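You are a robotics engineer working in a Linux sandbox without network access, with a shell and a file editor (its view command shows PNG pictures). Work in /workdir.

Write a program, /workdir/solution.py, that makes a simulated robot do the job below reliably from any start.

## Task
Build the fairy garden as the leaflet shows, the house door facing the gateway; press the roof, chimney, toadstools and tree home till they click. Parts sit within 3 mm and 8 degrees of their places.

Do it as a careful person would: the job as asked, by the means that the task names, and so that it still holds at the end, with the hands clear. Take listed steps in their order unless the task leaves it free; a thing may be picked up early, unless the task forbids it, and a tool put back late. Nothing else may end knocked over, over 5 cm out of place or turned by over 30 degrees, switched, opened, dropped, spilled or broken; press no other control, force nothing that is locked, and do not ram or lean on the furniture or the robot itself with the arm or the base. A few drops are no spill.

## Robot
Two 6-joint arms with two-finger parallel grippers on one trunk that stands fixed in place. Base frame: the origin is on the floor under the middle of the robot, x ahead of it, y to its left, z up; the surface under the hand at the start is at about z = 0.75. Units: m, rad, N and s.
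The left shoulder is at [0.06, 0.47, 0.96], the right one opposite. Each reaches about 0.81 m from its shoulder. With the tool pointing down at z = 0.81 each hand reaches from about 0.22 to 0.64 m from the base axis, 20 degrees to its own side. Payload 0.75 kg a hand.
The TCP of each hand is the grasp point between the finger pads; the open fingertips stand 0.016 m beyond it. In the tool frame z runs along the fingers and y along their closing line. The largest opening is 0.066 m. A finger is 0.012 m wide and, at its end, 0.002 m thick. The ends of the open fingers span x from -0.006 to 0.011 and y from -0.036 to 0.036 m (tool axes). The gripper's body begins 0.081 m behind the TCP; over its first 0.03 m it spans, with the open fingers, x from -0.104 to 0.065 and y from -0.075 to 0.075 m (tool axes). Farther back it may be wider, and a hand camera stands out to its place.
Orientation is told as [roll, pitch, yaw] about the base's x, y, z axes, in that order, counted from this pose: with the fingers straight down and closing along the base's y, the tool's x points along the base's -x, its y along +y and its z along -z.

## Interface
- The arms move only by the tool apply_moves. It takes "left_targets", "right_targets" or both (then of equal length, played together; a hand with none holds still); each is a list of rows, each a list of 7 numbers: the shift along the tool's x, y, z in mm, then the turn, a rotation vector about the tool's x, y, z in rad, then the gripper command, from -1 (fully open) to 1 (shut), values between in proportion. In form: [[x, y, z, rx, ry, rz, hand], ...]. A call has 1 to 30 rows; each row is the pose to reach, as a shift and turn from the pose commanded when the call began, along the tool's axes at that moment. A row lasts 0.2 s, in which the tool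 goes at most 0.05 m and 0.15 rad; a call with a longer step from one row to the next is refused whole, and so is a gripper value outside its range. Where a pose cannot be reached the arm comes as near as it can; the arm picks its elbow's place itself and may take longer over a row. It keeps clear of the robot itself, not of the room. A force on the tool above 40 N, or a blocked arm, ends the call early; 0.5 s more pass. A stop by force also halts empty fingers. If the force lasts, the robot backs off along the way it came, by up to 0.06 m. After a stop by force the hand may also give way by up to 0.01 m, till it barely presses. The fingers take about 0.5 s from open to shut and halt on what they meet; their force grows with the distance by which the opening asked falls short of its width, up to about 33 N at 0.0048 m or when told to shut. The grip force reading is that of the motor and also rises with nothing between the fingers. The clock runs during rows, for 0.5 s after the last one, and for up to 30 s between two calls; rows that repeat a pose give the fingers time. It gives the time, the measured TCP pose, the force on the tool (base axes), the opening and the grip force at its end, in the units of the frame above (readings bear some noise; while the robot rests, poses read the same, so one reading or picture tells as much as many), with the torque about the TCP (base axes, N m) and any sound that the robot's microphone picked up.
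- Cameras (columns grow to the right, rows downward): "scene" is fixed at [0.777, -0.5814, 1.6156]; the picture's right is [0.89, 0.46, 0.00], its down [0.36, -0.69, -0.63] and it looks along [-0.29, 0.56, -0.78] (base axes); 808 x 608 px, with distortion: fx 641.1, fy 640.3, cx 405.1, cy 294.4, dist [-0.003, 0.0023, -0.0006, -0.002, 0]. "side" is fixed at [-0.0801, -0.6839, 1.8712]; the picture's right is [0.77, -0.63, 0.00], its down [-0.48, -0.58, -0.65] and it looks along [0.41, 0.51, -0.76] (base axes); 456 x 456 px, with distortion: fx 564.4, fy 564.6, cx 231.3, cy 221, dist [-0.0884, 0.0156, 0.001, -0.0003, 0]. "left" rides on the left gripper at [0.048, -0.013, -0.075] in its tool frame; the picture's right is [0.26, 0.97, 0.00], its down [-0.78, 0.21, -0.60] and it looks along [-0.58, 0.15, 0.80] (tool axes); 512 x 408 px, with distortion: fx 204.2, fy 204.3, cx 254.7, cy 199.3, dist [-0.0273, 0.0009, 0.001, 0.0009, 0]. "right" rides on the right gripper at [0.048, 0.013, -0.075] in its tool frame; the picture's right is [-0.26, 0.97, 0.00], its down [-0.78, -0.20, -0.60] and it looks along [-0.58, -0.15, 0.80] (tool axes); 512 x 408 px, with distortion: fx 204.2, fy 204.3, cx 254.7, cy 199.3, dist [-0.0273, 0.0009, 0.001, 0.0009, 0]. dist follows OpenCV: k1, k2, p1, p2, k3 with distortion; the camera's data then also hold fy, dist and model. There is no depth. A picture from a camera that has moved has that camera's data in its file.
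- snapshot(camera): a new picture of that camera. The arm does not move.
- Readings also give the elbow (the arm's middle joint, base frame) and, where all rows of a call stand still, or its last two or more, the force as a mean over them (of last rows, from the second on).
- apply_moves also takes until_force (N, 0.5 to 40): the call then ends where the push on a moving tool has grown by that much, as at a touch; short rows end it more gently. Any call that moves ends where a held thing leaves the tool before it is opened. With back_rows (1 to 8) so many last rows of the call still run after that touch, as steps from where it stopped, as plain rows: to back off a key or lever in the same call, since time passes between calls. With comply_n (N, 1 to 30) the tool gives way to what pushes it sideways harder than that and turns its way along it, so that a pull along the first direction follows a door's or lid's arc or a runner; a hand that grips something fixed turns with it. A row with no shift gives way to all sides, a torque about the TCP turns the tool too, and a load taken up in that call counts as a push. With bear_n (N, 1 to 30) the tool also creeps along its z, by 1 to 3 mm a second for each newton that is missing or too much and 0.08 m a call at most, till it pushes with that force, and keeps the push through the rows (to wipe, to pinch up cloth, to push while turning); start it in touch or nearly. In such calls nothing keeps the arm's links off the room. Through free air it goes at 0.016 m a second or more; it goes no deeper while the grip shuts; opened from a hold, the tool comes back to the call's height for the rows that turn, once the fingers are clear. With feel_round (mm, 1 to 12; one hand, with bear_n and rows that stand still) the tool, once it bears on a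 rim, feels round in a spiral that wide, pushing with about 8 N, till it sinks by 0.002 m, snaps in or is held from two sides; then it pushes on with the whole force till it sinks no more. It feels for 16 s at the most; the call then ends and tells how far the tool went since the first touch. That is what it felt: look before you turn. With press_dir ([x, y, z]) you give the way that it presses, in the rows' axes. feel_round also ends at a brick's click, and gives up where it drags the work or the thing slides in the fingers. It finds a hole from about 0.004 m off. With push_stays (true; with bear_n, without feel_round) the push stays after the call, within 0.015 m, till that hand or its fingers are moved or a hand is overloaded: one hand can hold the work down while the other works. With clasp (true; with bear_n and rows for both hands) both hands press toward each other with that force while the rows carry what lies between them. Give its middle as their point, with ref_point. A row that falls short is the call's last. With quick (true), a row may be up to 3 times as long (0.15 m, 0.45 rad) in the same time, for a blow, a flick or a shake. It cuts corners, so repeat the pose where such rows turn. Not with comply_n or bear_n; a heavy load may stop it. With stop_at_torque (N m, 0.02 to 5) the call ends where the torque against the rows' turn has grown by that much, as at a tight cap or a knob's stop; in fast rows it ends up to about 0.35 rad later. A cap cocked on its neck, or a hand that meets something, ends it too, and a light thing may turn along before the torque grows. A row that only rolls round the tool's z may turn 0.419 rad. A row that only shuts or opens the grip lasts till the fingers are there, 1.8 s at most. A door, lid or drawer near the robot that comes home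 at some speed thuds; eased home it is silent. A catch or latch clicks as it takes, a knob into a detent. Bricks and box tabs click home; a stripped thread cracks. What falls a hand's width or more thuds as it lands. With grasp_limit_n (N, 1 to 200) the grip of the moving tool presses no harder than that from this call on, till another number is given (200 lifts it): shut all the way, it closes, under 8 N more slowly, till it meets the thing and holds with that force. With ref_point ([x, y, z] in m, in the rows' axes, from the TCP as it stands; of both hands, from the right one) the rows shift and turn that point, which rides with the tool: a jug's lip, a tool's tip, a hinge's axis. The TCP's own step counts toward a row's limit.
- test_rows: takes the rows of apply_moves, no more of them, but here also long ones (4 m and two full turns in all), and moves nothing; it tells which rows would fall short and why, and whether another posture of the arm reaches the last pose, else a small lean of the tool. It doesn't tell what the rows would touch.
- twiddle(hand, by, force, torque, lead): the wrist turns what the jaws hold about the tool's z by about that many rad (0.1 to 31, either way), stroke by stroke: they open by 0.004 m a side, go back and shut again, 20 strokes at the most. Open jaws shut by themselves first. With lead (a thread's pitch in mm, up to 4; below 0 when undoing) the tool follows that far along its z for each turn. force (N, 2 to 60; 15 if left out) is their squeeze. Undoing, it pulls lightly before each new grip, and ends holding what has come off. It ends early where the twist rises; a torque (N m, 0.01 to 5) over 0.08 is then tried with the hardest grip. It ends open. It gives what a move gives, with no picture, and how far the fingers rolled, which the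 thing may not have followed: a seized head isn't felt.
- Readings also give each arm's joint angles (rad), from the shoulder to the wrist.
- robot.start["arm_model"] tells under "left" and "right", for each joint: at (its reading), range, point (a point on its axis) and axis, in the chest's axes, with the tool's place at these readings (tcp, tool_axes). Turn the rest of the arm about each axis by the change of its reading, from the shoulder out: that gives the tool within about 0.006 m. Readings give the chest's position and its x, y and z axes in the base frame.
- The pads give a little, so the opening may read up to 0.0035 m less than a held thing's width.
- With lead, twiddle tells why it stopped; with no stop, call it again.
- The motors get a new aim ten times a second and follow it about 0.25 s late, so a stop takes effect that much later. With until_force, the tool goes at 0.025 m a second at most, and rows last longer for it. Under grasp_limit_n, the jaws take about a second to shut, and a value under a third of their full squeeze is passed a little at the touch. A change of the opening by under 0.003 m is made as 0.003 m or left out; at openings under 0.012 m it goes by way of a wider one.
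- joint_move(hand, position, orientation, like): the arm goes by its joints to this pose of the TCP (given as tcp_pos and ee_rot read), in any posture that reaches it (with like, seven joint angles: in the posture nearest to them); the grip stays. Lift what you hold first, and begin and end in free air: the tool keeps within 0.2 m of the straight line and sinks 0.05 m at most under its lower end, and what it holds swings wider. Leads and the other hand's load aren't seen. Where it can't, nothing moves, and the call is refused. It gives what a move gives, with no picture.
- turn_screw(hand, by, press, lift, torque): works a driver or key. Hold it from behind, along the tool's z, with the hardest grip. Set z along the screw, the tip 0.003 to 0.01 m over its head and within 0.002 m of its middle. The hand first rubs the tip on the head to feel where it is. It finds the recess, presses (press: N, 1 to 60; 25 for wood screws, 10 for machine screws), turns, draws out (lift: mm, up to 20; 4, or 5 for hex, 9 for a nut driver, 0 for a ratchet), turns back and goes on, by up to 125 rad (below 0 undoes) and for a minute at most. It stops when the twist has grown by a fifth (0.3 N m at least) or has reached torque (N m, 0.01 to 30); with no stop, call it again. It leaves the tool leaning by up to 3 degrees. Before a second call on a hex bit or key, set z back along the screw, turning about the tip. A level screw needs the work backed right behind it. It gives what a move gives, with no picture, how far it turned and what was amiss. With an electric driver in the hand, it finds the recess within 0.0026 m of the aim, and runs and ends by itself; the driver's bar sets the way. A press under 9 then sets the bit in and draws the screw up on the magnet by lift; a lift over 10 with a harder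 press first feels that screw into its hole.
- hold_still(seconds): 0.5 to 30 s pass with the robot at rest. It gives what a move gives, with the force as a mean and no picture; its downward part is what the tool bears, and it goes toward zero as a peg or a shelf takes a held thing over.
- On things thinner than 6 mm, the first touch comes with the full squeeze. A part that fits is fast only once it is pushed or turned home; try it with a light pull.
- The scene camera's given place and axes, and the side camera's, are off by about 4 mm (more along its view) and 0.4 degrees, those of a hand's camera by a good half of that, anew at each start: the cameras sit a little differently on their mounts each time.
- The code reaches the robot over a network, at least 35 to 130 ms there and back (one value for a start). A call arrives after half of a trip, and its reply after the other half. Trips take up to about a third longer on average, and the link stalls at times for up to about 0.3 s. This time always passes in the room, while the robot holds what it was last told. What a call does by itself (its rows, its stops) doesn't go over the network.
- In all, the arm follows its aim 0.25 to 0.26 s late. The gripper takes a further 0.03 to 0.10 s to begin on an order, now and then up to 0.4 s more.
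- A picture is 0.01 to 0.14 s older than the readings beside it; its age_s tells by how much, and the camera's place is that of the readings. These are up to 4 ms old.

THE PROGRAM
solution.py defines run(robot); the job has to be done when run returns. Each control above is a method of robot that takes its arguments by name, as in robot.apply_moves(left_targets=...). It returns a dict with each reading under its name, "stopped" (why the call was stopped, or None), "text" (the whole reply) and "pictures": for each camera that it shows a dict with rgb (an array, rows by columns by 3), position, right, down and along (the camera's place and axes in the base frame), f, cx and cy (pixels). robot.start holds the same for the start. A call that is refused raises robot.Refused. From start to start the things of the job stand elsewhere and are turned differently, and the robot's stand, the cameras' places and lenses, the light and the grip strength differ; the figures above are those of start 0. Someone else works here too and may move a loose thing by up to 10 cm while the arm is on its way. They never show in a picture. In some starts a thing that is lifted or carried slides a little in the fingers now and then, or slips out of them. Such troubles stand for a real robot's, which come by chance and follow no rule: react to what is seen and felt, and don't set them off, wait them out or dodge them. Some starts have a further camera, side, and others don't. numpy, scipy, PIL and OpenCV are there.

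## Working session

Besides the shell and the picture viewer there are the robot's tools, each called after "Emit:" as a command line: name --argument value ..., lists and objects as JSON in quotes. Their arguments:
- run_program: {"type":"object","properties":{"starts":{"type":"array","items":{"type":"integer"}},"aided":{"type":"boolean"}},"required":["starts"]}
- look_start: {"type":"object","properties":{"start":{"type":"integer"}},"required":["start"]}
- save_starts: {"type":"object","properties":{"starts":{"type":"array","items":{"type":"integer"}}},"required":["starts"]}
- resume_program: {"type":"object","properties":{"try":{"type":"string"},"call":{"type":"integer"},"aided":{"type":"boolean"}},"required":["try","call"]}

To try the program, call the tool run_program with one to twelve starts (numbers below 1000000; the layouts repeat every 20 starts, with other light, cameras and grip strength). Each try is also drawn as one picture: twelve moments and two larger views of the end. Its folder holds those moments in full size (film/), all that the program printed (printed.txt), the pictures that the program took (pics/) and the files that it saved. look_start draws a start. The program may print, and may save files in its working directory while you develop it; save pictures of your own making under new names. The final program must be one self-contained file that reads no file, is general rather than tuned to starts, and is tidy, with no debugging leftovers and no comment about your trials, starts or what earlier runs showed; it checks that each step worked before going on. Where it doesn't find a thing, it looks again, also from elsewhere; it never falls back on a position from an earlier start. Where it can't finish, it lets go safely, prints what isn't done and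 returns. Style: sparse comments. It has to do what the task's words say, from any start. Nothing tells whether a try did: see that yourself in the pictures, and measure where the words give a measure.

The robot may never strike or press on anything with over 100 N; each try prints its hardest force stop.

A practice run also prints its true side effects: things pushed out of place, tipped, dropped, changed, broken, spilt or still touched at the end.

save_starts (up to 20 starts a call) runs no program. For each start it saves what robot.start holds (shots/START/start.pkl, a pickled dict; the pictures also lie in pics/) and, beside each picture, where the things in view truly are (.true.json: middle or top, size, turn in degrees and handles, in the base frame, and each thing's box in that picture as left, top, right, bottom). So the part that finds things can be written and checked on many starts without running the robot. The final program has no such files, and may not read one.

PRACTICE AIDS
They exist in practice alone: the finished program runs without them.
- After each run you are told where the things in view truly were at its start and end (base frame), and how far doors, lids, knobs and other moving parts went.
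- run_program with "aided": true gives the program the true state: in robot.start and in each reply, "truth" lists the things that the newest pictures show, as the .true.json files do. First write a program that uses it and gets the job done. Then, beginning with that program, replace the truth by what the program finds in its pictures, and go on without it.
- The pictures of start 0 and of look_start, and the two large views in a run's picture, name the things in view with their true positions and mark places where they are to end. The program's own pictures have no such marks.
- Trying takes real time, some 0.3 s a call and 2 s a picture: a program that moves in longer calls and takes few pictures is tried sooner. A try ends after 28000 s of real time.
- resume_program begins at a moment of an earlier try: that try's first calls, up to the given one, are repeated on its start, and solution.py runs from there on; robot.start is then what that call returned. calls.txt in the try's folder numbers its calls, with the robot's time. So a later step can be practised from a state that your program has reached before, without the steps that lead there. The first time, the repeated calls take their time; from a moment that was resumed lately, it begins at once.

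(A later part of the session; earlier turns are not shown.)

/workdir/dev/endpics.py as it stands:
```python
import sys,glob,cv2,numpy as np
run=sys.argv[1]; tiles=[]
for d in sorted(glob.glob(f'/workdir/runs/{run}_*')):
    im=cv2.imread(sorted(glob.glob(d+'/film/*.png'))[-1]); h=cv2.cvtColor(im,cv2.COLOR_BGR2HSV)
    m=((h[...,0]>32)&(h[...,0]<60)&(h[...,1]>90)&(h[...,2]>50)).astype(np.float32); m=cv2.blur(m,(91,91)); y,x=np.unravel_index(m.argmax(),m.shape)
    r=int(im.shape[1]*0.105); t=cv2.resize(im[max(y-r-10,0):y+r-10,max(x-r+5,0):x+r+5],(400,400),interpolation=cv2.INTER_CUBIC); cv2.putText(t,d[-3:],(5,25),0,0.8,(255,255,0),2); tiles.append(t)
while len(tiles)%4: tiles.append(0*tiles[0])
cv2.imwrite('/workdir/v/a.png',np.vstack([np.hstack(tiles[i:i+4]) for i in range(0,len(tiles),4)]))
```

Emit:
run_program --starts '[193,194,195,196,197,198,199,200,201,202,203,204]'

```text
start 193: the program ran to its end; ended at 1379 s after 972 calls; force stops 0; side effects: none; picture: runs/041_start193/film.png
truly, at the start (base frame, m): garden saucer middle [0.553, 0.147, 0.767], turned -91.0 degrees; pot house middle [0.314, 0.059, 0.777], turned -17.0 degrees; round stepping stone middle [0.678, -0.274, 0.758], turned 84.0 degrees; square stepping stone middle [0.505, -0.017, 0.758], turned -14.0 degrees; three-sided stepping stone middle [0.393, 0.044, 0.758], turned -87.0 degrees; little flower pot middle [0.429, -0.057, 0.769], turned -151.0 degrees; fence panel middle [0.466, 0.422, 0.78], turned -89.0 degrees; fence panel middle [0.511, 0.422, 0.78], turned -89.0 degrees; fence panel middle [0.556, 0.423, 0.78], turned -89.0 degrees; garden gateway middle [0.601, 0.424, 0.798], turned -89.0 degrees; house roof middle [0.628, -0.189, 0.768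], turned 62.0 degrees; chimney middle [0.372, 0.241, 0.756], turned 103.0 degrees; tall stalk middle [0.358, 0.284, 0.757], turned -105.0 degrees; red toadstool cap middle [0.446, -0.199, 0.76], turned 81.0 degrees; short stalk middle [0.394, 0.484, 0.757], turned -123.0 degrees; orange toadstool cap middle [0.289, -0.093, 0.759], turned 96.0 degrees
truly, at the end (base frame, m): garden saucer middle [0.381, 0.032, 0.767], turned -96.0 degrees; pot house middle [0.442, 0.051, 0.798], turned -93.0 degrees; round stepping stone middle [0.386, 0.056, 0.779], turned -164.0 degrees; square stepping stone middle [0.349, 0.057, 0.779], turned -97.0 degrees; three-sided stepping stone middle [0.313, 0.042, 0.779], turned 24.0 degrees; little flower pot middle [0.35, -0.01, 0.79], turned -26.0 degrees; fence panel middle [0.299, -0.027, 0.79], turned -54.0 degrees; fence panel middle [0.348, -0.063, 0.79], turned -19.0 degrees; fence panel middle [0.322, 0.114, 0.79], turned 36.0 degrees; garden gateway middle [0.285, 0.04, 0.808], turned -97.0 degrees; house roof middle [0.442, 0.051, 0.837], turned 119.0 degrees; chimney middle [0.442, 0.051, 0.861], turned -171.0 degrees; tall stalk middle [0.447, -0.017, 0.799], turned 174.0 degrees; red toadstool cap middle [0.447, -0.017, 0.83], turned 45.0 degrees; short stalk middle [0.405, -0.053, 0.79], turned 160.0 degrees; orange toadstool cap middle [0.405, -0.053, 0.811], turned 59.0 degrees
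The garden is built.

start 194: the program ran to its end; ended at 1354 s after 931 calls; force stops 0; side effects: none; picture: runs/041_start194/film.png
truly, at the start (base frame, m): garden saucer middle [0.545, 0.04, 0.767], turned -90.0 degrees; pot house middle [0.355, -0.259, 0.777], turned -101.0 degrees; round stepping stone middle [0.388, -0.007, 0.758], turned 14.0 degrees; square stepping stone middle [0.348, -0.051, 0.758], turned -168.0 degrees; three-sided stepping stone middle [0.312, -0.137, 0.758], turned 86.0 degrees; little flower pot middle [0.626, -0.265, 0.769], turned 13.0 degrees; fence panel middle [0.45, 0.34, 0.78], turned -90.0 degrees; fence panel middle [0.495, 0.34, 0.78], turned -90.0 degrees; fence panel middle [0.54, 0.34, 0.78], turned -90.0 degrees; garden gateway middle [0.585, 0.34, 0.798], turned -90.0 degrees; house roof middle [0.718, -0.214, 0.768], turned 29.0 degrees; chimney middle [0.392, 0.229, 0.756], turned 98.0 degrees; tall stalk middle [0.493, 0.2, 0.757], turned 25.0 degrees; red toadstool cap middle [0.53, -0.435, 0.76], turned 86.0 degrees; short stalk middle [0.469, 0.417, 0.757], turned 108.0 degrees; orange toadstool cap middle [0.57, -0.156, 0.759], turned 95.0 degrees
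truly, at the end (base frame, m): garden saucer middle [0.35, 0.015, 0.767], turned -92.0 degrees; pot house middle [0.409, 0.038, 0.798], turned -90.0 degrees; round stepping stone middle [0.353, 0.039, 0.779], turned -33.0 degrees; square stepping stone middle [0.318, 0.038, 0.779], turned 88.0 degrees; three-sided stepping stone middle [0.282, 0.021, 0.779], turned 28.0 degrees; little flower pot middle [0.322, -0.029, 0.79], turned 40.0 degrees; fence panel middle [0.273, -0.05, 0.79], turned -50.0 degrees; fence panel middle [0.323, -0.083, 0.79], turned -15.0 degrees; fence panel middle [0.286, 0.093, 0.79], turned -139.0 degrees; garden gateway middle [0.253, 0.017, 0.808], turned -93.0 degrees; house roof middle [0.409, 0.038, 0.837], turned 104.0 degrees; chimney middle [0.409, 0.038, 0.861], turned -180.0 degrees; tall stalk middle [0.419, -0.03, 0.799], turned -152.0 degrees; red toadstool cap middle [0.419, -0.03, 0.83], turned -97.0 degrees; short stalk middle [0.379, -0.068, 0.79], turned -178.0 degrees; orange toadstool cap middle [0.379, -0.068, 0.811], turned 107.0 degrees
The garden is built.

start 195: the program ran to its end; ended at 1343 s after 977 calls; force stops 0; side effects: none; picture: runs/041_start195/film.png
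truly, at the start (base frame, m): garden saucer middle [0.545, 0.04, 0.767], turned -90.0 degrees; pot house middle [0.735, -0.254, 0.777], turned 81.0 degrees; round stepping stone middle [0.485, -0.361, 0.758], turned -107.0 degrees; square stepping stone middle [0.317, -0.206, 0.758], turned 37.0 degrees; three-sided stepping stone middle [0.554, -0.148, 0.758], turned -75.0 degrees; little flower pot middle [0.395, -0.206, 0.769], turned -145.0 degrees; fence panel middle [0.45, 0.34, 0.78], turned -90.0 degrees; fence panel middle [0.495, 0.34, 0.78], turned -90.0 degrees; fence panel middle [0.54, 0.34, 0.78], turned -90.0 degrees; garden gateway middle [0.585, 0.34, 0.798], turned -90.0 degrees; house roof middle [0.286, -0.068, 0.768], turned -65.0 degrees; chimney middle [0.696, 0.266, 0.756], turned -34.0 degrees; tall stalk middle [0.493, 0.19, 0.757], turned -161.0 degrees; red toadstool cap middle [0.593, -0.322, 0.76], turned -75.0 degrees; short stalk middle [0.46, 0.405, 0.757], turned 150.0 degrees; orange toadstool cap middle [0.518, -0.279, 0.759], turned 58.0 degrees
truly, at the end (base frame, m): garden saucer middle [0.352, 0.01, 0.767], turned -88.0 degrees; pot house middle [0.409, 0.037, 0.798], turned -84.0 degrees; round stepping stone middle [0.353, 0.035, 0.779], turned 15.0 degrees; square stepping stone middle [0.317, 0.03, 0.779], turned -88.0 degrees; three-sided stepping stone middle [0.29, 0.007, 0.779], turned -87.0 degrees; little flower pot middle [0.327, -0.037, 0.79], turned 157.0 degrees; fence panel middle [0.28, -0.061, 0.79], turned -46.0 degrees; fence panel middle [0.333, -0.089, 0.79], turned -11.0 degrees; fence panel middle [0.281, 0.082, 0.79], turned -136.0 degrees; garden gateway middle [0.255, 0.004, 0.808], turned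 -88.0 degrees; house roof middle [0.409, 0.037, 0.837], turned -91.0 degrees; chimney middle [0.409, 0.037, 0.861], turned -144.0 degrees; tall stalk middle [0.424, -0.03, 0.799], turned -131.0 degrees; red toadstool cap middle [0.424, -0.03, 0.83], turned 2.0 degrees; short stalk middle [0.387, -0.071, 0.79], turned 153.0 degrees; orange toadstool cap middle [0.387, -0.071, 0.811], turned 134.0 degrees
The garden is built.

start 196: the program ran to its end; ended at 1306 s after 941 calls; force stops 0; side effects: none; picture: runs/041_start196/film.png
truly, at the start (base frame, m): garden saucer middle [0.594, 0.067, 0.767], turned -88.0 degrees; pot house middle [0.33, -0.045, 0.777], turned 112.0 degrees; round stepping stone middle [0.632, -0.156, 0.758], turned -131.0 degrees; square stepping stone middle [0.465, -0.118, 0.758], turned -6.0 degrees; three-sided stepping stone middle [0.627, -0.219, 0.758], turned -166.0 degrees; little flower pot middle [0.762, -0.222, 0.769], turned 93.0 degrees; fence panel middle [0.379, 0.401, 0.78], turned -109.0 degrees; fence panel middle [0.422, 0.386, 0.78], turned -109.0 degrees; fence panel middle [0.464, 0.372, 0.78], turned -109.0 degrees; garden gateway middle [0.507, 0.357, 0.798], turned -109.0 degrees; house roof middle [0.54, -0.121, 0.768], turned -112.0 degrees; chimney middle [0.414, 0.015, 0.756], turned 114.0 degrees; tall stalk middle [0.407, 0.058, 0.757], turned 131.0 degrees; red toadstool cap middle [0.401, -0.295, 0.76], turned 62.0 degrees; short stalk middle [0.412, 0.183, 0.757], turned 34.0 degrees; orange toadstool cap middle [0.653, -0.304, 0.759], turned 178.0 degrees
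truly, at the end (base frame, m): garden saucer middle [0.355, 0.032, 0.767], turned -90.0 degrees; pot house middle [0.414, 0.057, 0.798], turned -88.0 degrees; round stepping stone middle [0.357, 0.057, 0.779], turned -70.0 degrees; square stepping stone middle [0.321, 0.054, 0.779], turned -180.0 degrees; three-sided stepping stone middle [0.287, 0.029, 0.779], turned 150.0 degrees; little flower pot middle [0.328, -0.013, 0.79], turned 47.0 degrees; fence panel middle [0.279, -0.035, 0.79], turned 132.0 degrees; fence panel middle [0.332, -0.067, 0.79], turned 166.0 degrees; fence panel middle [0.289, 0.108, 0.79], turned -138.0 degrees; garden gateway middle [0.258, 0.031, 0.808], turned -91.0 degrees; house roof middle [0.414, 0.057, 0.837], turned -65.0 degrees; chimney middle [0.414, 0.057, 0.861], turned 136.0 degrees; tall stalk middle [0.425, -0.011, 0.799], turned -120.0 degrees; red toadstool cap middle [0.425, -0.011, 0.83], turned -178.0 degrees; short stalk middle [0.387, -0.05, 0.79], turned -76.0 degrees; orange toadstool cap middle [0.387, -0.05, 0.811], turned -152.0 degrees
The garden is built.

start 197: the program ran to its end; ended at 1421 s after 992 calls; force stops 0; side effects: none; picture: runs/041_start197/film.png
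truly, at the start (base frame, m): garden saucer middle [0.514, 0.035, 0.767], turned 179.0 degrees; pot house middle [0.568, -0.349, 0.777], turned 99.0 degrees; round stepping stone middle [0.556, -0.165, 0.758], turned -118.0 degrees; square stepping stone middle [0.461, -0.23, 0.758], turned 153.0 degrees; three-sided stepping stone middle [0.3, -0.007, 0.758], turned 101.0 degrees; little flower pot middle [0.4, -0.341, 0.769], turned 139.0 degrees; fence panel middle [0.45, 0.34, 0.78], turned -90.0 degrees; fence panel middle [0.495, 0.34, 0.78], turned -90.0 degrees; fence panel middle [0.54, 0.34, 0.78], turned -90.0 degrees; garden gateway middle [0.585, 0.34, 0.798], turned -90.0 degrees; house roof middle [0.713, -0.328, 0.768], turned -76.0 degrees; chimney middle [0.672, 0.272, 0.756], turned 81.0 degrees; tall stalk middle [0.476, 0.396, 0.757], turned -171.0 degrees; red toadstool cap middle [0.287, -0.088, 0.76], turned -118.0 degrees; short stalk middle [0.604, 0.205, 0.757], turned 78.0 degrees; orange toadstool cap middle [0.396, -0.17, 0.759], turned -89.0 degrees
truly, at the end (base frame, m): garden saucer middle [0.353, 0.008, 0.767], turned -179.0 degrees; pot house middle [0.379, -0.05, 0.798], turned -176.0 degrees; round stepping stone middle [0.378, 0.006, 0.779], turned -88.0 degrees; square stepping stone middle [0.375, 0.043, 0.779], turned -179.0 degrees; three-sided stepping stone middle [0.353, 0.071, 0.779], turned -179.0 degrees; little flower pot middle [0.307, 0.034, 0.79], turned 143.0 degrees; fence panel middle [0.284, 0.083, 0.79], turned -137.0 degrees; fence panel middle [0.254, 0.03, 0.79], turned -102.0 degrees; fence panel middle [0.427, 0.077, 0.79], turned -48.0 degrees; garden gateway middle [0.35, 0.105, 0.808], turned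 -179.0 degrees; house roof middle [0.379, -0.05, 0.837], turned 18.0 degrees; chimney middle [0.379, -0.05, 0.861], turned 62.0 degrees; tall stalk middle [0.312, -0.062, 0.799], turned 166.0 degrees; red toadstool cap middle [0.312, -0.062, 0.83], turned -13.0 degrees; short stalk middle [0.271, -0.025, 0.79], turned -118.0 degrees; orange toadstool cap middle [0.271, -0.025, 0.811], turned -74.0 degrees
The garden is built.

start 198: the program ran to its end; ended at 1460 s after 992 calls; force stops 0; side effects: none; picture: runs/041_start198/film.png
truly, at the start (base frame, m): garden saucer middle [0.537, 0.062, 0.767], turned -90.0 degrees; pot house middle [0.553, -0.261, 0.777], turned 55.0 degrees; round stepping stone middle [0.309, -0.311, 0.758], turned 6.0 degrees; square stepping stone middle [0.317, 0.031, 0.758], turned -111.0 degrees; three-sided stepping stone middle [0.356, -0.075, 0.758], turned -82.0 degrees; little flower pot middle [0.556, -0.387, 0.769], turned -36.0 degrees; fence panel middle [0.437, 0.422, 0.78], turned -113.0 degrees; fence panel middle [0.478, 0.404, 0.78], turned -113.0 degrees; fence panel middle [0.52, 0.386, 0.78], turned -113.0 degrees; garden gateway middle [0.561, 0.369, 0.798], turned -113.0 degrees; house roof middle [0.667, -0.154, 0.77], turned -93.0 degrees; chimney middle [0.632, 0.322, 0.756], turned -95.0 degrees; tall stalk middle [0.374, 0.175, 0.757], turned -111.0 degrees; red toadstool cap middle [0.408, -0.148, 0.76], turned -18.0 degrees; short stalk middle [0.703, 0.272, 0.757], turned -70.0 degrees; orange toadstool cap middle [0.525, -0.121, 0.759], turned 134.0 degrees
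truly, at the end (base frame, m): garden saucer middle [0.352, 0.024, 0.767], turned -89.0 degrees; pot house middle [0.409, 0.05, 0.798], turned -86.0 degrees; round stepping stone middle [0.354, 0.049, 0.779], turned -175.0 degrees; square stepping stone middle [0.318, 0.045, 0.779], turned 2.0 degrees; three-sided stepping stone middle [0.284, 0.025, 0.779], turned 31.0 degrees; little flower pot middle [0.326, -0.022, 0.79], turned 41.0 degrees; fence panel middle [0.279, -0.046, 0.79], turned 133.0 degrees; fence panel middle [0.332, -0.075, 0.79], turned 168.0 degrees; fence panel middle [0.283, 0.097, 0.79], turned 44.0 degrees; garden gateway middle [0.255, 0.02, 0.808], turned -89.0 degrees; house roof middle [0.409, 0.05, 0.837], turned 13.0 degrees; chimney middle [0.409, 0.05, 0.861], turned -87.0 degrees; tall stalk middle [0.423, -0.017, 0.799], turned -118.0 degrees; red toadstool cap middle [0.423, -0.017, 0.83], turned -47.0 degrees; short stalk middle [0.386, -0.057, 0.79], turned -178.0 degrees; orange toadstool cap middle [0.386, -0.057, 0.811], turned -147.0 degrees
The garden is built.

start 199: the program ran to its end; ended at 3371 s after 1507 calls; force stops 0; side effects: none; picture: runs/041_start199/film.png
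truly, at the start (base frame, m): garden saucer middle [0.545, 0.09, 0.767], turned -90.0 degrees; pot house middle [0.287, -0.289, 0.777], turned -25.0 degrees; round stepping stone middle [0.639, -0.179, 0.758], turned 17.0 degrees; square stepping stone middle [0.576, -0.174, 0.758], turned 131.0 degrees; three-sided stepping stone middle [0.393, -0.086, 0.758], turned 45.0 degrees; little flower pot middle [0.563, -0.228, 0.769], turned 116.0 degrees; fence panel middle [0.43, 0.434, 0.78], turned -88.0 degrees; fence panel middle [0.475, 0.436, 0.78], turned -88.0 degrees; fence panel middle [0.52, 0.437, 0.78], turned -88.0 degrees; garden gateway middle [0.565, 0.439, 0.798], turned -88.0 degrees; house roof middle [0.46, -0.15, 0.768], turned -8.0 degrees; chimney middle [0.704, 0.176, 0.756], turned -13.0 degrees; tall stalk middle [0.364, 0.109, 0.757], turned 148.0 degrees; red toadstool cap middle [0.287, 0.002, 0.76], turned -11.0 degrees; short stalk middle [0.375, 0.018, 0.757], turned -47.0 degrees; orange toadstool cap middle [0.464, -0.077, 0.759], turned -147.0 degrees
truly, at the end (base frame, m): garden saucer middle [0.353, 0.016, 0.767], turned -92.0 degrees; pot house middle [0.411, 0.039, 0.798], turned -88.0 degrees; round stepping stone middle [0.355, 0.041, 0.779], turned 90.0 degrees; square stepping stone middle [0.319, 0.039, 0.779], turned 89.0 degrees; three-sided stepping stone middle [0.284, 0.021, 0.779], turned 28.0 degrees; little flower pot middle [0.324, -0.029, 0.79], turned 144.0 degrees; fence panel middle [0.276, -0.05, 0.79], turned -50.0 degrees; fence panel middle [0.327, -0.082, 0.79], turned -15.0 degrees; fence panel middle [0.287, 0.093, 0.79], turned 41.0 degrees; garden gateway middle [0.518, 0.412, 0.774], turned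 -87.0 degrees; house roof middle [0.411, 0.039, 0.837], turned 53.0 degrees; chimney middle [0.411, 0.039, 0.861], turned 151.0 degrees; tall stalk middle [0.421, -0.028, 0.799], turned -166.0 degrees; red toadstool cap middle [0.421, -0.028, 0.83], turned -42.0 degrees; short stalk middle [0.382, -0.067, 0.79], turned -46.0 degrees; orange toadstool cap middle [0.382, -0.067, 0.811], turned -162.0 degrees
Not done: gateway

start 200: the program ran to its end; ended at 1357 s after 935 calls; force stops 0; side effects: none; picture: runs/041_start200/film.png
truly, at the start (base frame, m): garden saucer middle [0.539, 0.013, 0.767], turned -94.0 degrees; pot house middle [0.506, -0.404, 0.777], turned -88.0 degrees; round stepping stone middle [0.436, -0.342, 0.758], turned 97.0 degrees; square stepping stone middle [0.556, -0.168, 0.758], turned -123.0 degrees; three-sided stepping stone middle [0.507, -0.161, 0.758], turned 79.0 degrees; little flower pot middle [0.708, -0.285, 0.769], turned 154.0 degrees; fence panel middle [0.422, 0.335, 0.78], turned -93.0 degrees; fence panel middle [0.467, 0.333, 0.78], turned -93.0 degrees; fence panel middle [0.512, 0.331, 0.78], turned -93.0 degrees; garden gateway middle [0.557, 0.329, 0.798], turned -93.0 degrees; house roof middle [0.426, -0.239, 0.768], turned 21.0 degrees; chimney middle [0.354, 0.378, 0.756], turned 162.0 degrees; tall stalk middle [0.626, 0.196, 0.757], turned 53.0 degrees; red toadstool cap middle [0.358, -0.066, 0.76], turned -125.0 degrees; short stalk middle [0.628, 0.397, 0.757], turned -4.0 degrees; orange toadstool cap middle [0.268, -0.263, 0.759], turned -140.0 degrees
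truly, at the end (base frame, m): garden saucer middle [0.356, 0.013, 0.767], turned -98.0 degrees; pot house middle [0.418, 0.029, 0.798], turned -95.0 degrees; round stepping stone middle [0.362, 0.037, 0.779], turned -151.0 degrees; square stepping stone middle [0.326, 0.04, 0.779], turned -98.0 degrees; three-sided stepping stone middle [0.289, 0.018, 0.779], turned 142.0 degrees; little flower pot middle [0.323, -0.028, 0.79], turned 146.0 degrees; fence panel middle [0.272, -0.043, 0.79], turned -56.0 degrees; fence panel middle [0.32, -0.081, 0.79], turned -21.0 degrees; fence panel middle [0.3, 0.097, 0.79], turned -146.0 degrees; garden gateway middle [0.26, 0.025, 0.808], turned -99.0 degrees; house roof middle [0.418, 0.029, 0.837], turned -28.0 degrees; chimney middle [0.418, 0.029, 0.861], turned 85.0 degrees; tall stalk middle [0.42, -0.038, 0.799], turned 84.0 degrees; red toadstool cap middle [0.42, -0.038, 0.83], turned 121.0 degrees; short stalk middle [0.377, -0.073, 0.79], turned 112.0 degrees; orange toadstool cap middle [0.377, -0.073, 0.811], turned -149.0 degrees
The garden is built.

start 201: the program ran to its end; ended at 1392 s after 949 calls; force stops 0; side effects: none; picture: runs/041_start201/film.png
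truly, at the start (base frame, m): garden saucer middle [0.366, 0.008, 0.767], turned 179.0 degrees; pot house middle [0.617, -0.259, 0.777], turned 76.0 degrees; round stepping stone middle [0.518, -0.163, 0.758], turned -68.0 degrees; square stepping stone middle [0.344, 0.173, 0.758], turned -131.0 degrees; three-sided stepping stone middle [0.325, -0.312, 0.758], turned -96.0 degrees; little flower pot middle [0.742, -0.253, 0.769], turned -139.0 degrees; fence panel middle [0.452, 0.365, 0.78], turned -92.0 degrees; fence panel middle [0.497, 0.363, 0.78], turned -92.0 degrees; fence panel middle [0.542, 0.362, 0.78], turned -92.0 degrees; garden gateway middle [0.587, 0.36, 0.798], turned -92.0 degrees; house roof middle [0.579, -0.055, 0.773], turned 65.0 degrees; chimney middle [0.506, 0.451, 0.756], turned 57.0 degrees; tall stalk middle [0.663, 0.282, 0.757], turned -15.0 degrees; red toadstool cap middle [0.414, -0.182, 0.76], turned 136.0 degrees; short stalk middle [0.371, 0.38, 0.757], turned -162.0 degrees; orange toadstool cap middle [0.656, -0.396, 0.759], turned 147.0 degrees
truly, at the end (base frame, m): garden saucer middle [0.366, 0.008, 0.767], turned 179.0 degrees; pot house middle [0.39, -0.05, 0.798], turned -179.0 degrees; round stepping stone middle [0.391, 0.006, 0.779], turned -69.0 degrees; square stepping stone middle [0.389, 0.041, 0.779], turned 88.0 degrees; three-sided stepping stone middle [0.367, 0.07, 0.779], turned 179.0 degrees; little flower pot middle [0.321, 0.035, 0.79], turned -170.0 degrees; fence panel middle [0.3, 0.085, 0.79], turned -139.0 degrees; fence panel middle [0.268, 0.033, 0.79], turned -104.0 degrees; fence panel middle [0.443, 0.074, 0.79], turned 130.0 degrees; garden gateway middle [0.366, 0.105, 0.808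], turned 179.0 degrees; house roof middle [0.39, -0.05, 0.837], turned 48.0 degrees; chimney middle [0.39, -0.05, 0.861], turned 150.0 degrees; tall stalk middle [0.323, -0.061, 0.799], turned -165.0 degrees; red toadstool cap middle [0.323, -0.061, 0.83], turned -166.0 degrees; short stalk middle [0.283, -0.022, 0.79], turned 89.0 degrees; orange toadstool cap middle [0.283, -0.022, 0.811], turned 146.0 degrees
The garden is built.

start 202: the program ran to its end; ended at 1463 s after 990 calls; force stops 0; side effects: none; picture: runs/041_start202/film.png
truly, at the start (base frame, m): garden saucer middle [0.545, 0.04, 0.767], turned -90.0 degrees; pot house middle [0.39, -0.376, 0.777], turned 60.0 degrees; round stepping stone middle [0.403, -0.165, 0.758], turned -168.0 degrees; square stepping stone middle [0.471, -0.336, 0.758], turned -114.0 degrees; three-sided stepping stone middle [0.374, -0.112, 0.758], turned 67.0 degrees; little flower pot middle [0.632, -0.289, 0.769], turned -145.0 degrees; fence panel middle [0.45, 0.34, 0.78], turned -90.0 degrees; fence panel middle [0.495, 0.34, 0.78], turned -90.0 degrees; fence panel middle [0.54, 0.34, 0.78], turned -90.0 degrees; garden gateway middle [0.585, 0.34, 0.798], turned -90.0 degrees; house roof middle [0.613, -0.146, 0.771], turned 2.0 degrees; chimney middle [0.638, 0.206, 0.756], turned -124.0 degrees; tall stalk middle [0.379, 0.17, 0.757], turned 103.0 degrees; red toadstool cap middle [0.435, -0.239, 0.76], turned -95.0 degrees; short stalk middle [0.592, 0.416, 0.757], turned 179.0 degrees; orange toadstool cap middle [0.492, -0.217, 0.759], turned 163.0 degrees
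truly, at the end (base frame, m): garden saucer middle [0.318, 0.017, 0.767], turned -86.0 degrees; pot house middle [0.374, 0.047, 0.798], turned -85.0 degrees; round stepping stone middle [0.318, 0.043, 0.779], turned -117.0 degrees; square stepping stone middle [0.282, 0.036, 0.779], turned -176.0 degrees; three-sided stepping stone middle [0.25, 0.008, 0.779], turned 154.0 degrees; little flower pot middle [0.294, -0.029, 0.79], turned -141.0 degrees; fence panel middle [0.247, -0.056, 0.79], turned -44.0 degrees; fence panel middle [0.302, -0.083, 0.79], turned -9.0 degrees; fence panel middle [0.245, 0.087, 0.79], turned -134.0 degrees; garden gateway middle [0.221, 0.009, 0.808], turned -86.0 degrees; house roof middle [0.374, 0.047, 0.837], turned 1.0 degrees; chimney middle [0.374, 0.047, 0.861], turned -53.0 degrees; tall stalk middle [0.391, -0.02, 0.799], turned 169.0 degrees; red toadstool cap middle [0.391, -0.02, 0.83], turned -108.0 degrees; short stalk middle [0.356, -0.062, 0.79], turned -71.0 degrees; orange toadstool cap middle [0.356, -0.062, 0.811], turned -178.0 degrees
The garden is built.

start 203: the program ran to its end; ended at 1286 s after 865 calls; force stops 0; side effects: none; picture: runs/041_start203/film.png
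truly, at the start (base frame, m): garden saucer middle [0.422, 0.027, 0.767], turned 179.0 degrees; pot house middle [0.635, -0.353, 0.777], turned -107.0 degrees; round stepping stone middle [0.451, -0.4, 0.758], turned -108.0 degrees; square stepping stone middle [0.692, -0.265, 0.758], turned -166.0 degrees; three-sided stepping stone middle [0.582, -0.115, 0.758], turned -72.0 degrees; little flower pot middle [0.422, -0.145, 0.769], turned -88.0 degrees; fence panel middle [0.443, 0.366, 0.78], turned -92.0 degrees; fence panel middle [0.488, 0.364, 0.78], turned -92.0 degrees; fence panel middle [0.533, 0.363, 0.78], turned -92.0 degrees; garden gateway middle [0.578, 0.362, 0.798], turned -92.0 degrees; house roof middle [0.451, -0.262, 0.768], turned -73.0 degrees; chimney middle [0.384, 0.378, 0.756], turned -92.0 degrees; tall stalk middle [0.685, 0.312, 0.757], turned -143.0 degrees; red toadstool cap middle [0.334, -0.158, 0.76], turned 133.0 degrees; short stalk middle [0.646, 0.059, 0.757], turned 121.0 degrees; orange toadstool cap middle [0.336, -0.234, 0.759], turned 90.0 degrees
truly, at the end (base frame, m): garden saucer middle [0.347, 0.022, 0.767], turned 179.0 degrees; pot house middle [0.371, -0.036, 0.798], turned -178.0 degrees; round stepping stone middle [0.372, 0.019, 0.779], turned 11.0 degrees; square stepping stone middle [0.369, 0.056, 0.779], turned -92.0 degrees; three-sided stepping stone middle [0.345, 0.09, 0.779], turned 59.0 degrees; little flower pot middle [0.302, 0.05, 0.79], turned -104.0 degrees; fence panel middle [0.28, 0.098, 0.79], turned -139.0 degrees; fence panel middle [0.249, 0.046, 0.79], turned -104.0 degrees; fence panel middle [0.423, 0.089, 0.79], turned 130.0 degrees; garden gateway middle [0.346, 0.119,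 0.808], turned -180.0 degrees; house roof middle [0.371, -0.036, 0.837], turned 38.0 degrees; chimney middle [0.371, -0.036, 0.861], turned 34.0 degrees; tall stalk middle [0.304, -0.048, 0.799], turned 104.0 degrees; red toadstool cap middle [0.304, -0.048, 0.83], turned 41.0 degrees; short stalk middle [0.264, -0.009, 0.79], turned -136.0 degrees; orange toadstool cap middle [0.264, -0.009, 0.811], turned -136.0 degrees
The garden is built.

start 204: the program ran to its end; ended at 1278 s after 869 calls; force stops 0; side effects: none; picture: runs/041_start204/film.png
truly, at the start (base frame, m): garden saucer middle [0.578, 0.046, 0.767], turned -91.0 degrees; pot house middle [0.592, -0.295, 0.777], turned 40.0 degrees; round stepping stone middle [0.481, -0.398, 0.758], turned -4.0 degrees; square stepping stone middle [0.58, -0.384, 0.758], turned -108.0 degrees; three-sided stepping stone middle [0.414, -0.181, 0.758], turned 111.0 degrees; little flower pot middle [0.543, -0.143, 0.769], turned 106.0 degrees; fence panel middle [0.368, 0.349, 0.78], turned -96.0 degrees; fence panel middle [0.413, 0.344, 0.78], turned -96.0 degrees; fence panel middle [0.458, 0.339, 0.78], turned -96.0 degrees; garden gateway middle [0.502, 0.335, 0.798], turned -96.0 degrees; house roof middle [0.359, -0.05, 0.768], turned 178.0 degrees; chimney middle [0.367, 0.091, 0.756], turned 105.0 degrees; tall stalk middle [0.7, 0.31, 0.757], turned -26.0 degrees; red toadstool cap middle [0.313, -0.197, 0.76], turned -154.0 degrees; short stalk middle [0.34, 0.419, 0.757], turned 99.0 degrees; orange toadstool cap middle [0.469, -0.19, 0.759], turned 37.0 degrees
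truly, at the end (base frame, m): garden saucer middle [0.356, 0.02, 0.767], turned -90.0 degrees; pot house middle [0.415, 0.045, 0.798], turned -87.0 degrees; round stepping stone middle [0.358, 0.045, 0.779], turned 116.0 degrees; square stepping stone middle [0.323, 0.043, 0.779], turned -1.0 degrees; three-sided stepping stone middle [0.288, 0.024, 0.779], turned 29.0 degrees; little flower pot middle [0.329, -0.024, 0.79], turned -134.0 degrees; fence panel middle [0.281, -0.047, 0.79], turned -48.0 degrees; fence panel middle [0.333, -0.078, 0.79], turned -14.0 degrees; fence panel middle [0.289, 0.095, 0.79], turned -139.0 degrees; garden gateway middle [0.259, 0.019, 0.808], turned -90.0 degrees; house roof middle [0.415, 0.045, 0.837], turned 151.0 degrees; chimney middle [0.415, 0.045, 0.861], turned -178.0 degrees; tall stalk middle [0.426, -0.022, 0.799], turned 178.0 degrees; red toadstool cap middle [0.426, -0.022, 0.83], turned 132.0 degrees; short stalk middle [0.388, -0.062, 0.79], turned -91.0 degrees; orange toadstool cap middle [0.388, -0.062, 0.811], turned 37.0 degrees
The garden is built.
```

```bash
cd /workdir/dev && export OMP_NUM_THREADS=1 && cat > e041.txt <<'E'
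193 381 32 767 -96;442 51 798 -93;386 56 779 -164;349 57 779 -97;313 42 779 24;350 -10 790 -26;299 -27 790 -54;348 -63 790 -19;322 114 790 36;285 40 808 -97;442 51 837 119;442 51 861 -171;447 -17 799 174;447 -17 830 45;405 -53 790 160;405 -53 811 59
194 350 15 767 -92;409 38 798 -90;353 39 779 -33;318 38 779 88;282 21 779 28;322 -29 790 40;273 -50 790 -50;323 -83 790 -15;286 93 790 -139;253 17 808 -93;409 38 837 104;409 38 861 -180;419 -30 799 0;419 -30 830 0;379 -68 790 0;379 -68 811 0
195 352 10 767 -88;409 37 798 -84;353 35 779 15;317 30 779 -88;290 7 779 -87;327 -37 790 157;280 -61 790 -46;333 -89 790 -11;281 82 790 -136;255 4 808 -88;409 37 837 0;409 37 861 0;424 -30 799 0;424 -30 830 0;387 -71 790 0;387 -71 811 0
196 355 32 767 -90;414 57 798 -88;357 57 779 -70;321 54 779 -180;287 29 779 150;328 -13 790 47;279 -35 790 132;332 -67 790 166;289 108 790 -138;258 31 808 -91;414 57 837 0;414 57 861 0;425 -11 799 0;425 -11 830 0;387 -50 790 0;387 -50 811 0
197 353 8 767 -179;379 -50 798 -176;378 6 779 -88;375 43 779 -179;353 71 779 -179;307 34 790 143;284 83 790 -137;254 30 790 -102;427 77 790 -48;350 105 808 -179;379 -50 837 0;379 -50 861 0;312 -62 799 0;312 -62 830 0;271 -25 790 0;271 -25 811 0
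198 352 24 767 -89;409 50 798 -86;354 49 779 -175;318 45 779 2;284 25 779 31;326 -22 790 41;279 -46 790 133;332 -75 790 168;283 97 790 44;255 20 808 -89;409 50 837 0;409 50 861 0;423 -17 799 0;423 -17 830 0;386 -57 790 0;386 -57 811 0
199 353 16 767 -92;411 39 798 -88;355 41 779 90;319 39 779 89;284 21 779 28;324 -29 790 144;276 -50 790 -50;327 -82 790 -15;287 93 790 41;518 412 774 -87;411 39 837 0;411 39 861 0;421 -28 799 0;421 -28 830 0;382 -67 790 0;382 -67 811 0
200 356 13 767 -98;418 29 798 -95;362 37 779 -151;326 40 779 -98;289 18 779 142;323 -28 790 146;272 -43 790 -56;320 -81 790 -21;300 97 790 -146;260 25 808 -99;418 29 837 0;418 29 861 0;420 -38 799 0;420 -38 830 0;377 -73 790 0;377 -73 811 0
201 366 8 767 179;390 -50 798 -179;391 6 779 -69;389 41 779 88;367 70 779 179;321 35 790 -170;300 85 790 -139;268 33 790 -104;443 74 790 130;366 105 808 179;390 -50 837 0;390 -50 861 0;323 -61 799 0;323 -61 830 0;283 -22 790 0;283 -22 811 0
202 318 17 767 -86;374 47 798 -85;318 43 779 -117;282 36 779 -176;250 8 779 154;294 -29 790 -141;247 -56 790 -44;302 -83 790 -9;245 87 790 -134;221 9 808 -86;374 47 837 0;374 47 861 0;391 -20 799 0;391 -20 830 0;356 -62 790 0;356 -62 811 0
203 347 22 767 179;371 -36 798 -178;372 19 779 11;369 56 779 -92;345 90 779 59;302 50 790 -104;280 98 790 -139;249 46 790 -104;423 89 790 130;346 119 808 -180;371 -36 837 0;371 -36 861 0;304 -48 799 0;304 -48 830 0;264 -9 790 0;264 -9 811 0
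204 356 20 767 -90;415 45 798 -87;358 45 779 116;323 43 779 -1;288 24 779 29;329 -24 790 -134;281 -47 790 -48;333 -78 790 -14;289 95 790 -139;259 19 808 -90;415 45 837 0;415 45 861 0;426 -22 799 0;426 -22 830 0;388 -62 790 0;388 -62 811 0
E
python ends.py e041.txt; python endpics.py 041; ls ../runs/041_start199; cat ../runs/041_start199/printed.txt; for s in 193 194 195 196 197 198 199 200 201 202 203 204; do echo $s $(grep -ci "thud" ../runs/041_start$s/calls.txt) $(grep -ci "click" ../runs/041_start$s/calls.txt); done; tail -3 ../runs/041_start199/calls.txt | cut -c1-300
```

```text
193 parts 15 worst xy 0.9 (three) dz 0 | house +3 square -1 three +0 f +0 f +0 f +0 gate -1
194 parts 15 worst xy 1.2 (square) dz 0 | house +2 square +0 three +0 f +0 f +0 f +1 gate -1
195 parts 15 worst xy 1.2 (pot) dz 0 | house +4 square +0 three +1 f +0 f +0 f +0 gate +0
196 parts 15 worst xy 1.8 (f) dz 0 | house +2 square +0 three +0 f +0 f -1 f +0 gate -1
197 parts 15 worst xy 1.5 (three) dz 0 | house +3 square +0 three +0 f +0 f +0 f -1 gate +0
198 parts 15 worst xy 1.4 (f) dz 0 | house +3 square +1 three +0 f +0 f +0 f +1 gate +0
199 parts 15 worst xy 473.7 (gate) dz 34 | house +4 square +1 three +0 f +0 f +0 f +1 gate +5
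200 parts 15 worst xy 1.3 (three) dz 0 | house +3 square +0 three +0 f +0 f +0 f +0 gate -1
201 parts 15 worst xy 0.9 (pot) dz 0 | house +2 square -1 three +0 f +0 f +0 f -1 gate +0
202 parts 15 worst xy 1.0 (roof) dz 0 | house +1 square +0 three +0 f +0 f +0 f +0 gate +0
203 parts 15 worst xy 0.8 (tall) dz 0 | house +3 square -1 three +0 f +0 f +0 f -1 gate +1
204 parts 15 worst xy 1.4 (square) dz 0 | house +3 square -1 three -1 f +0 f -1 f -1 gate +0
calls.txt
film
film.png
pics
printed.txt
solution.py
Not done: gateway
193 0 0
194 0 0
195 0 0
196 0 0
197 0 0
198 0 0
199 0 0
200 0 0
201 0 0
202 0 0
203 0 0
204 0 0
1505 3366.7 s apply_moves
1506 3367.7 s apply_moves
1507 3370.9 s apply_moves
```

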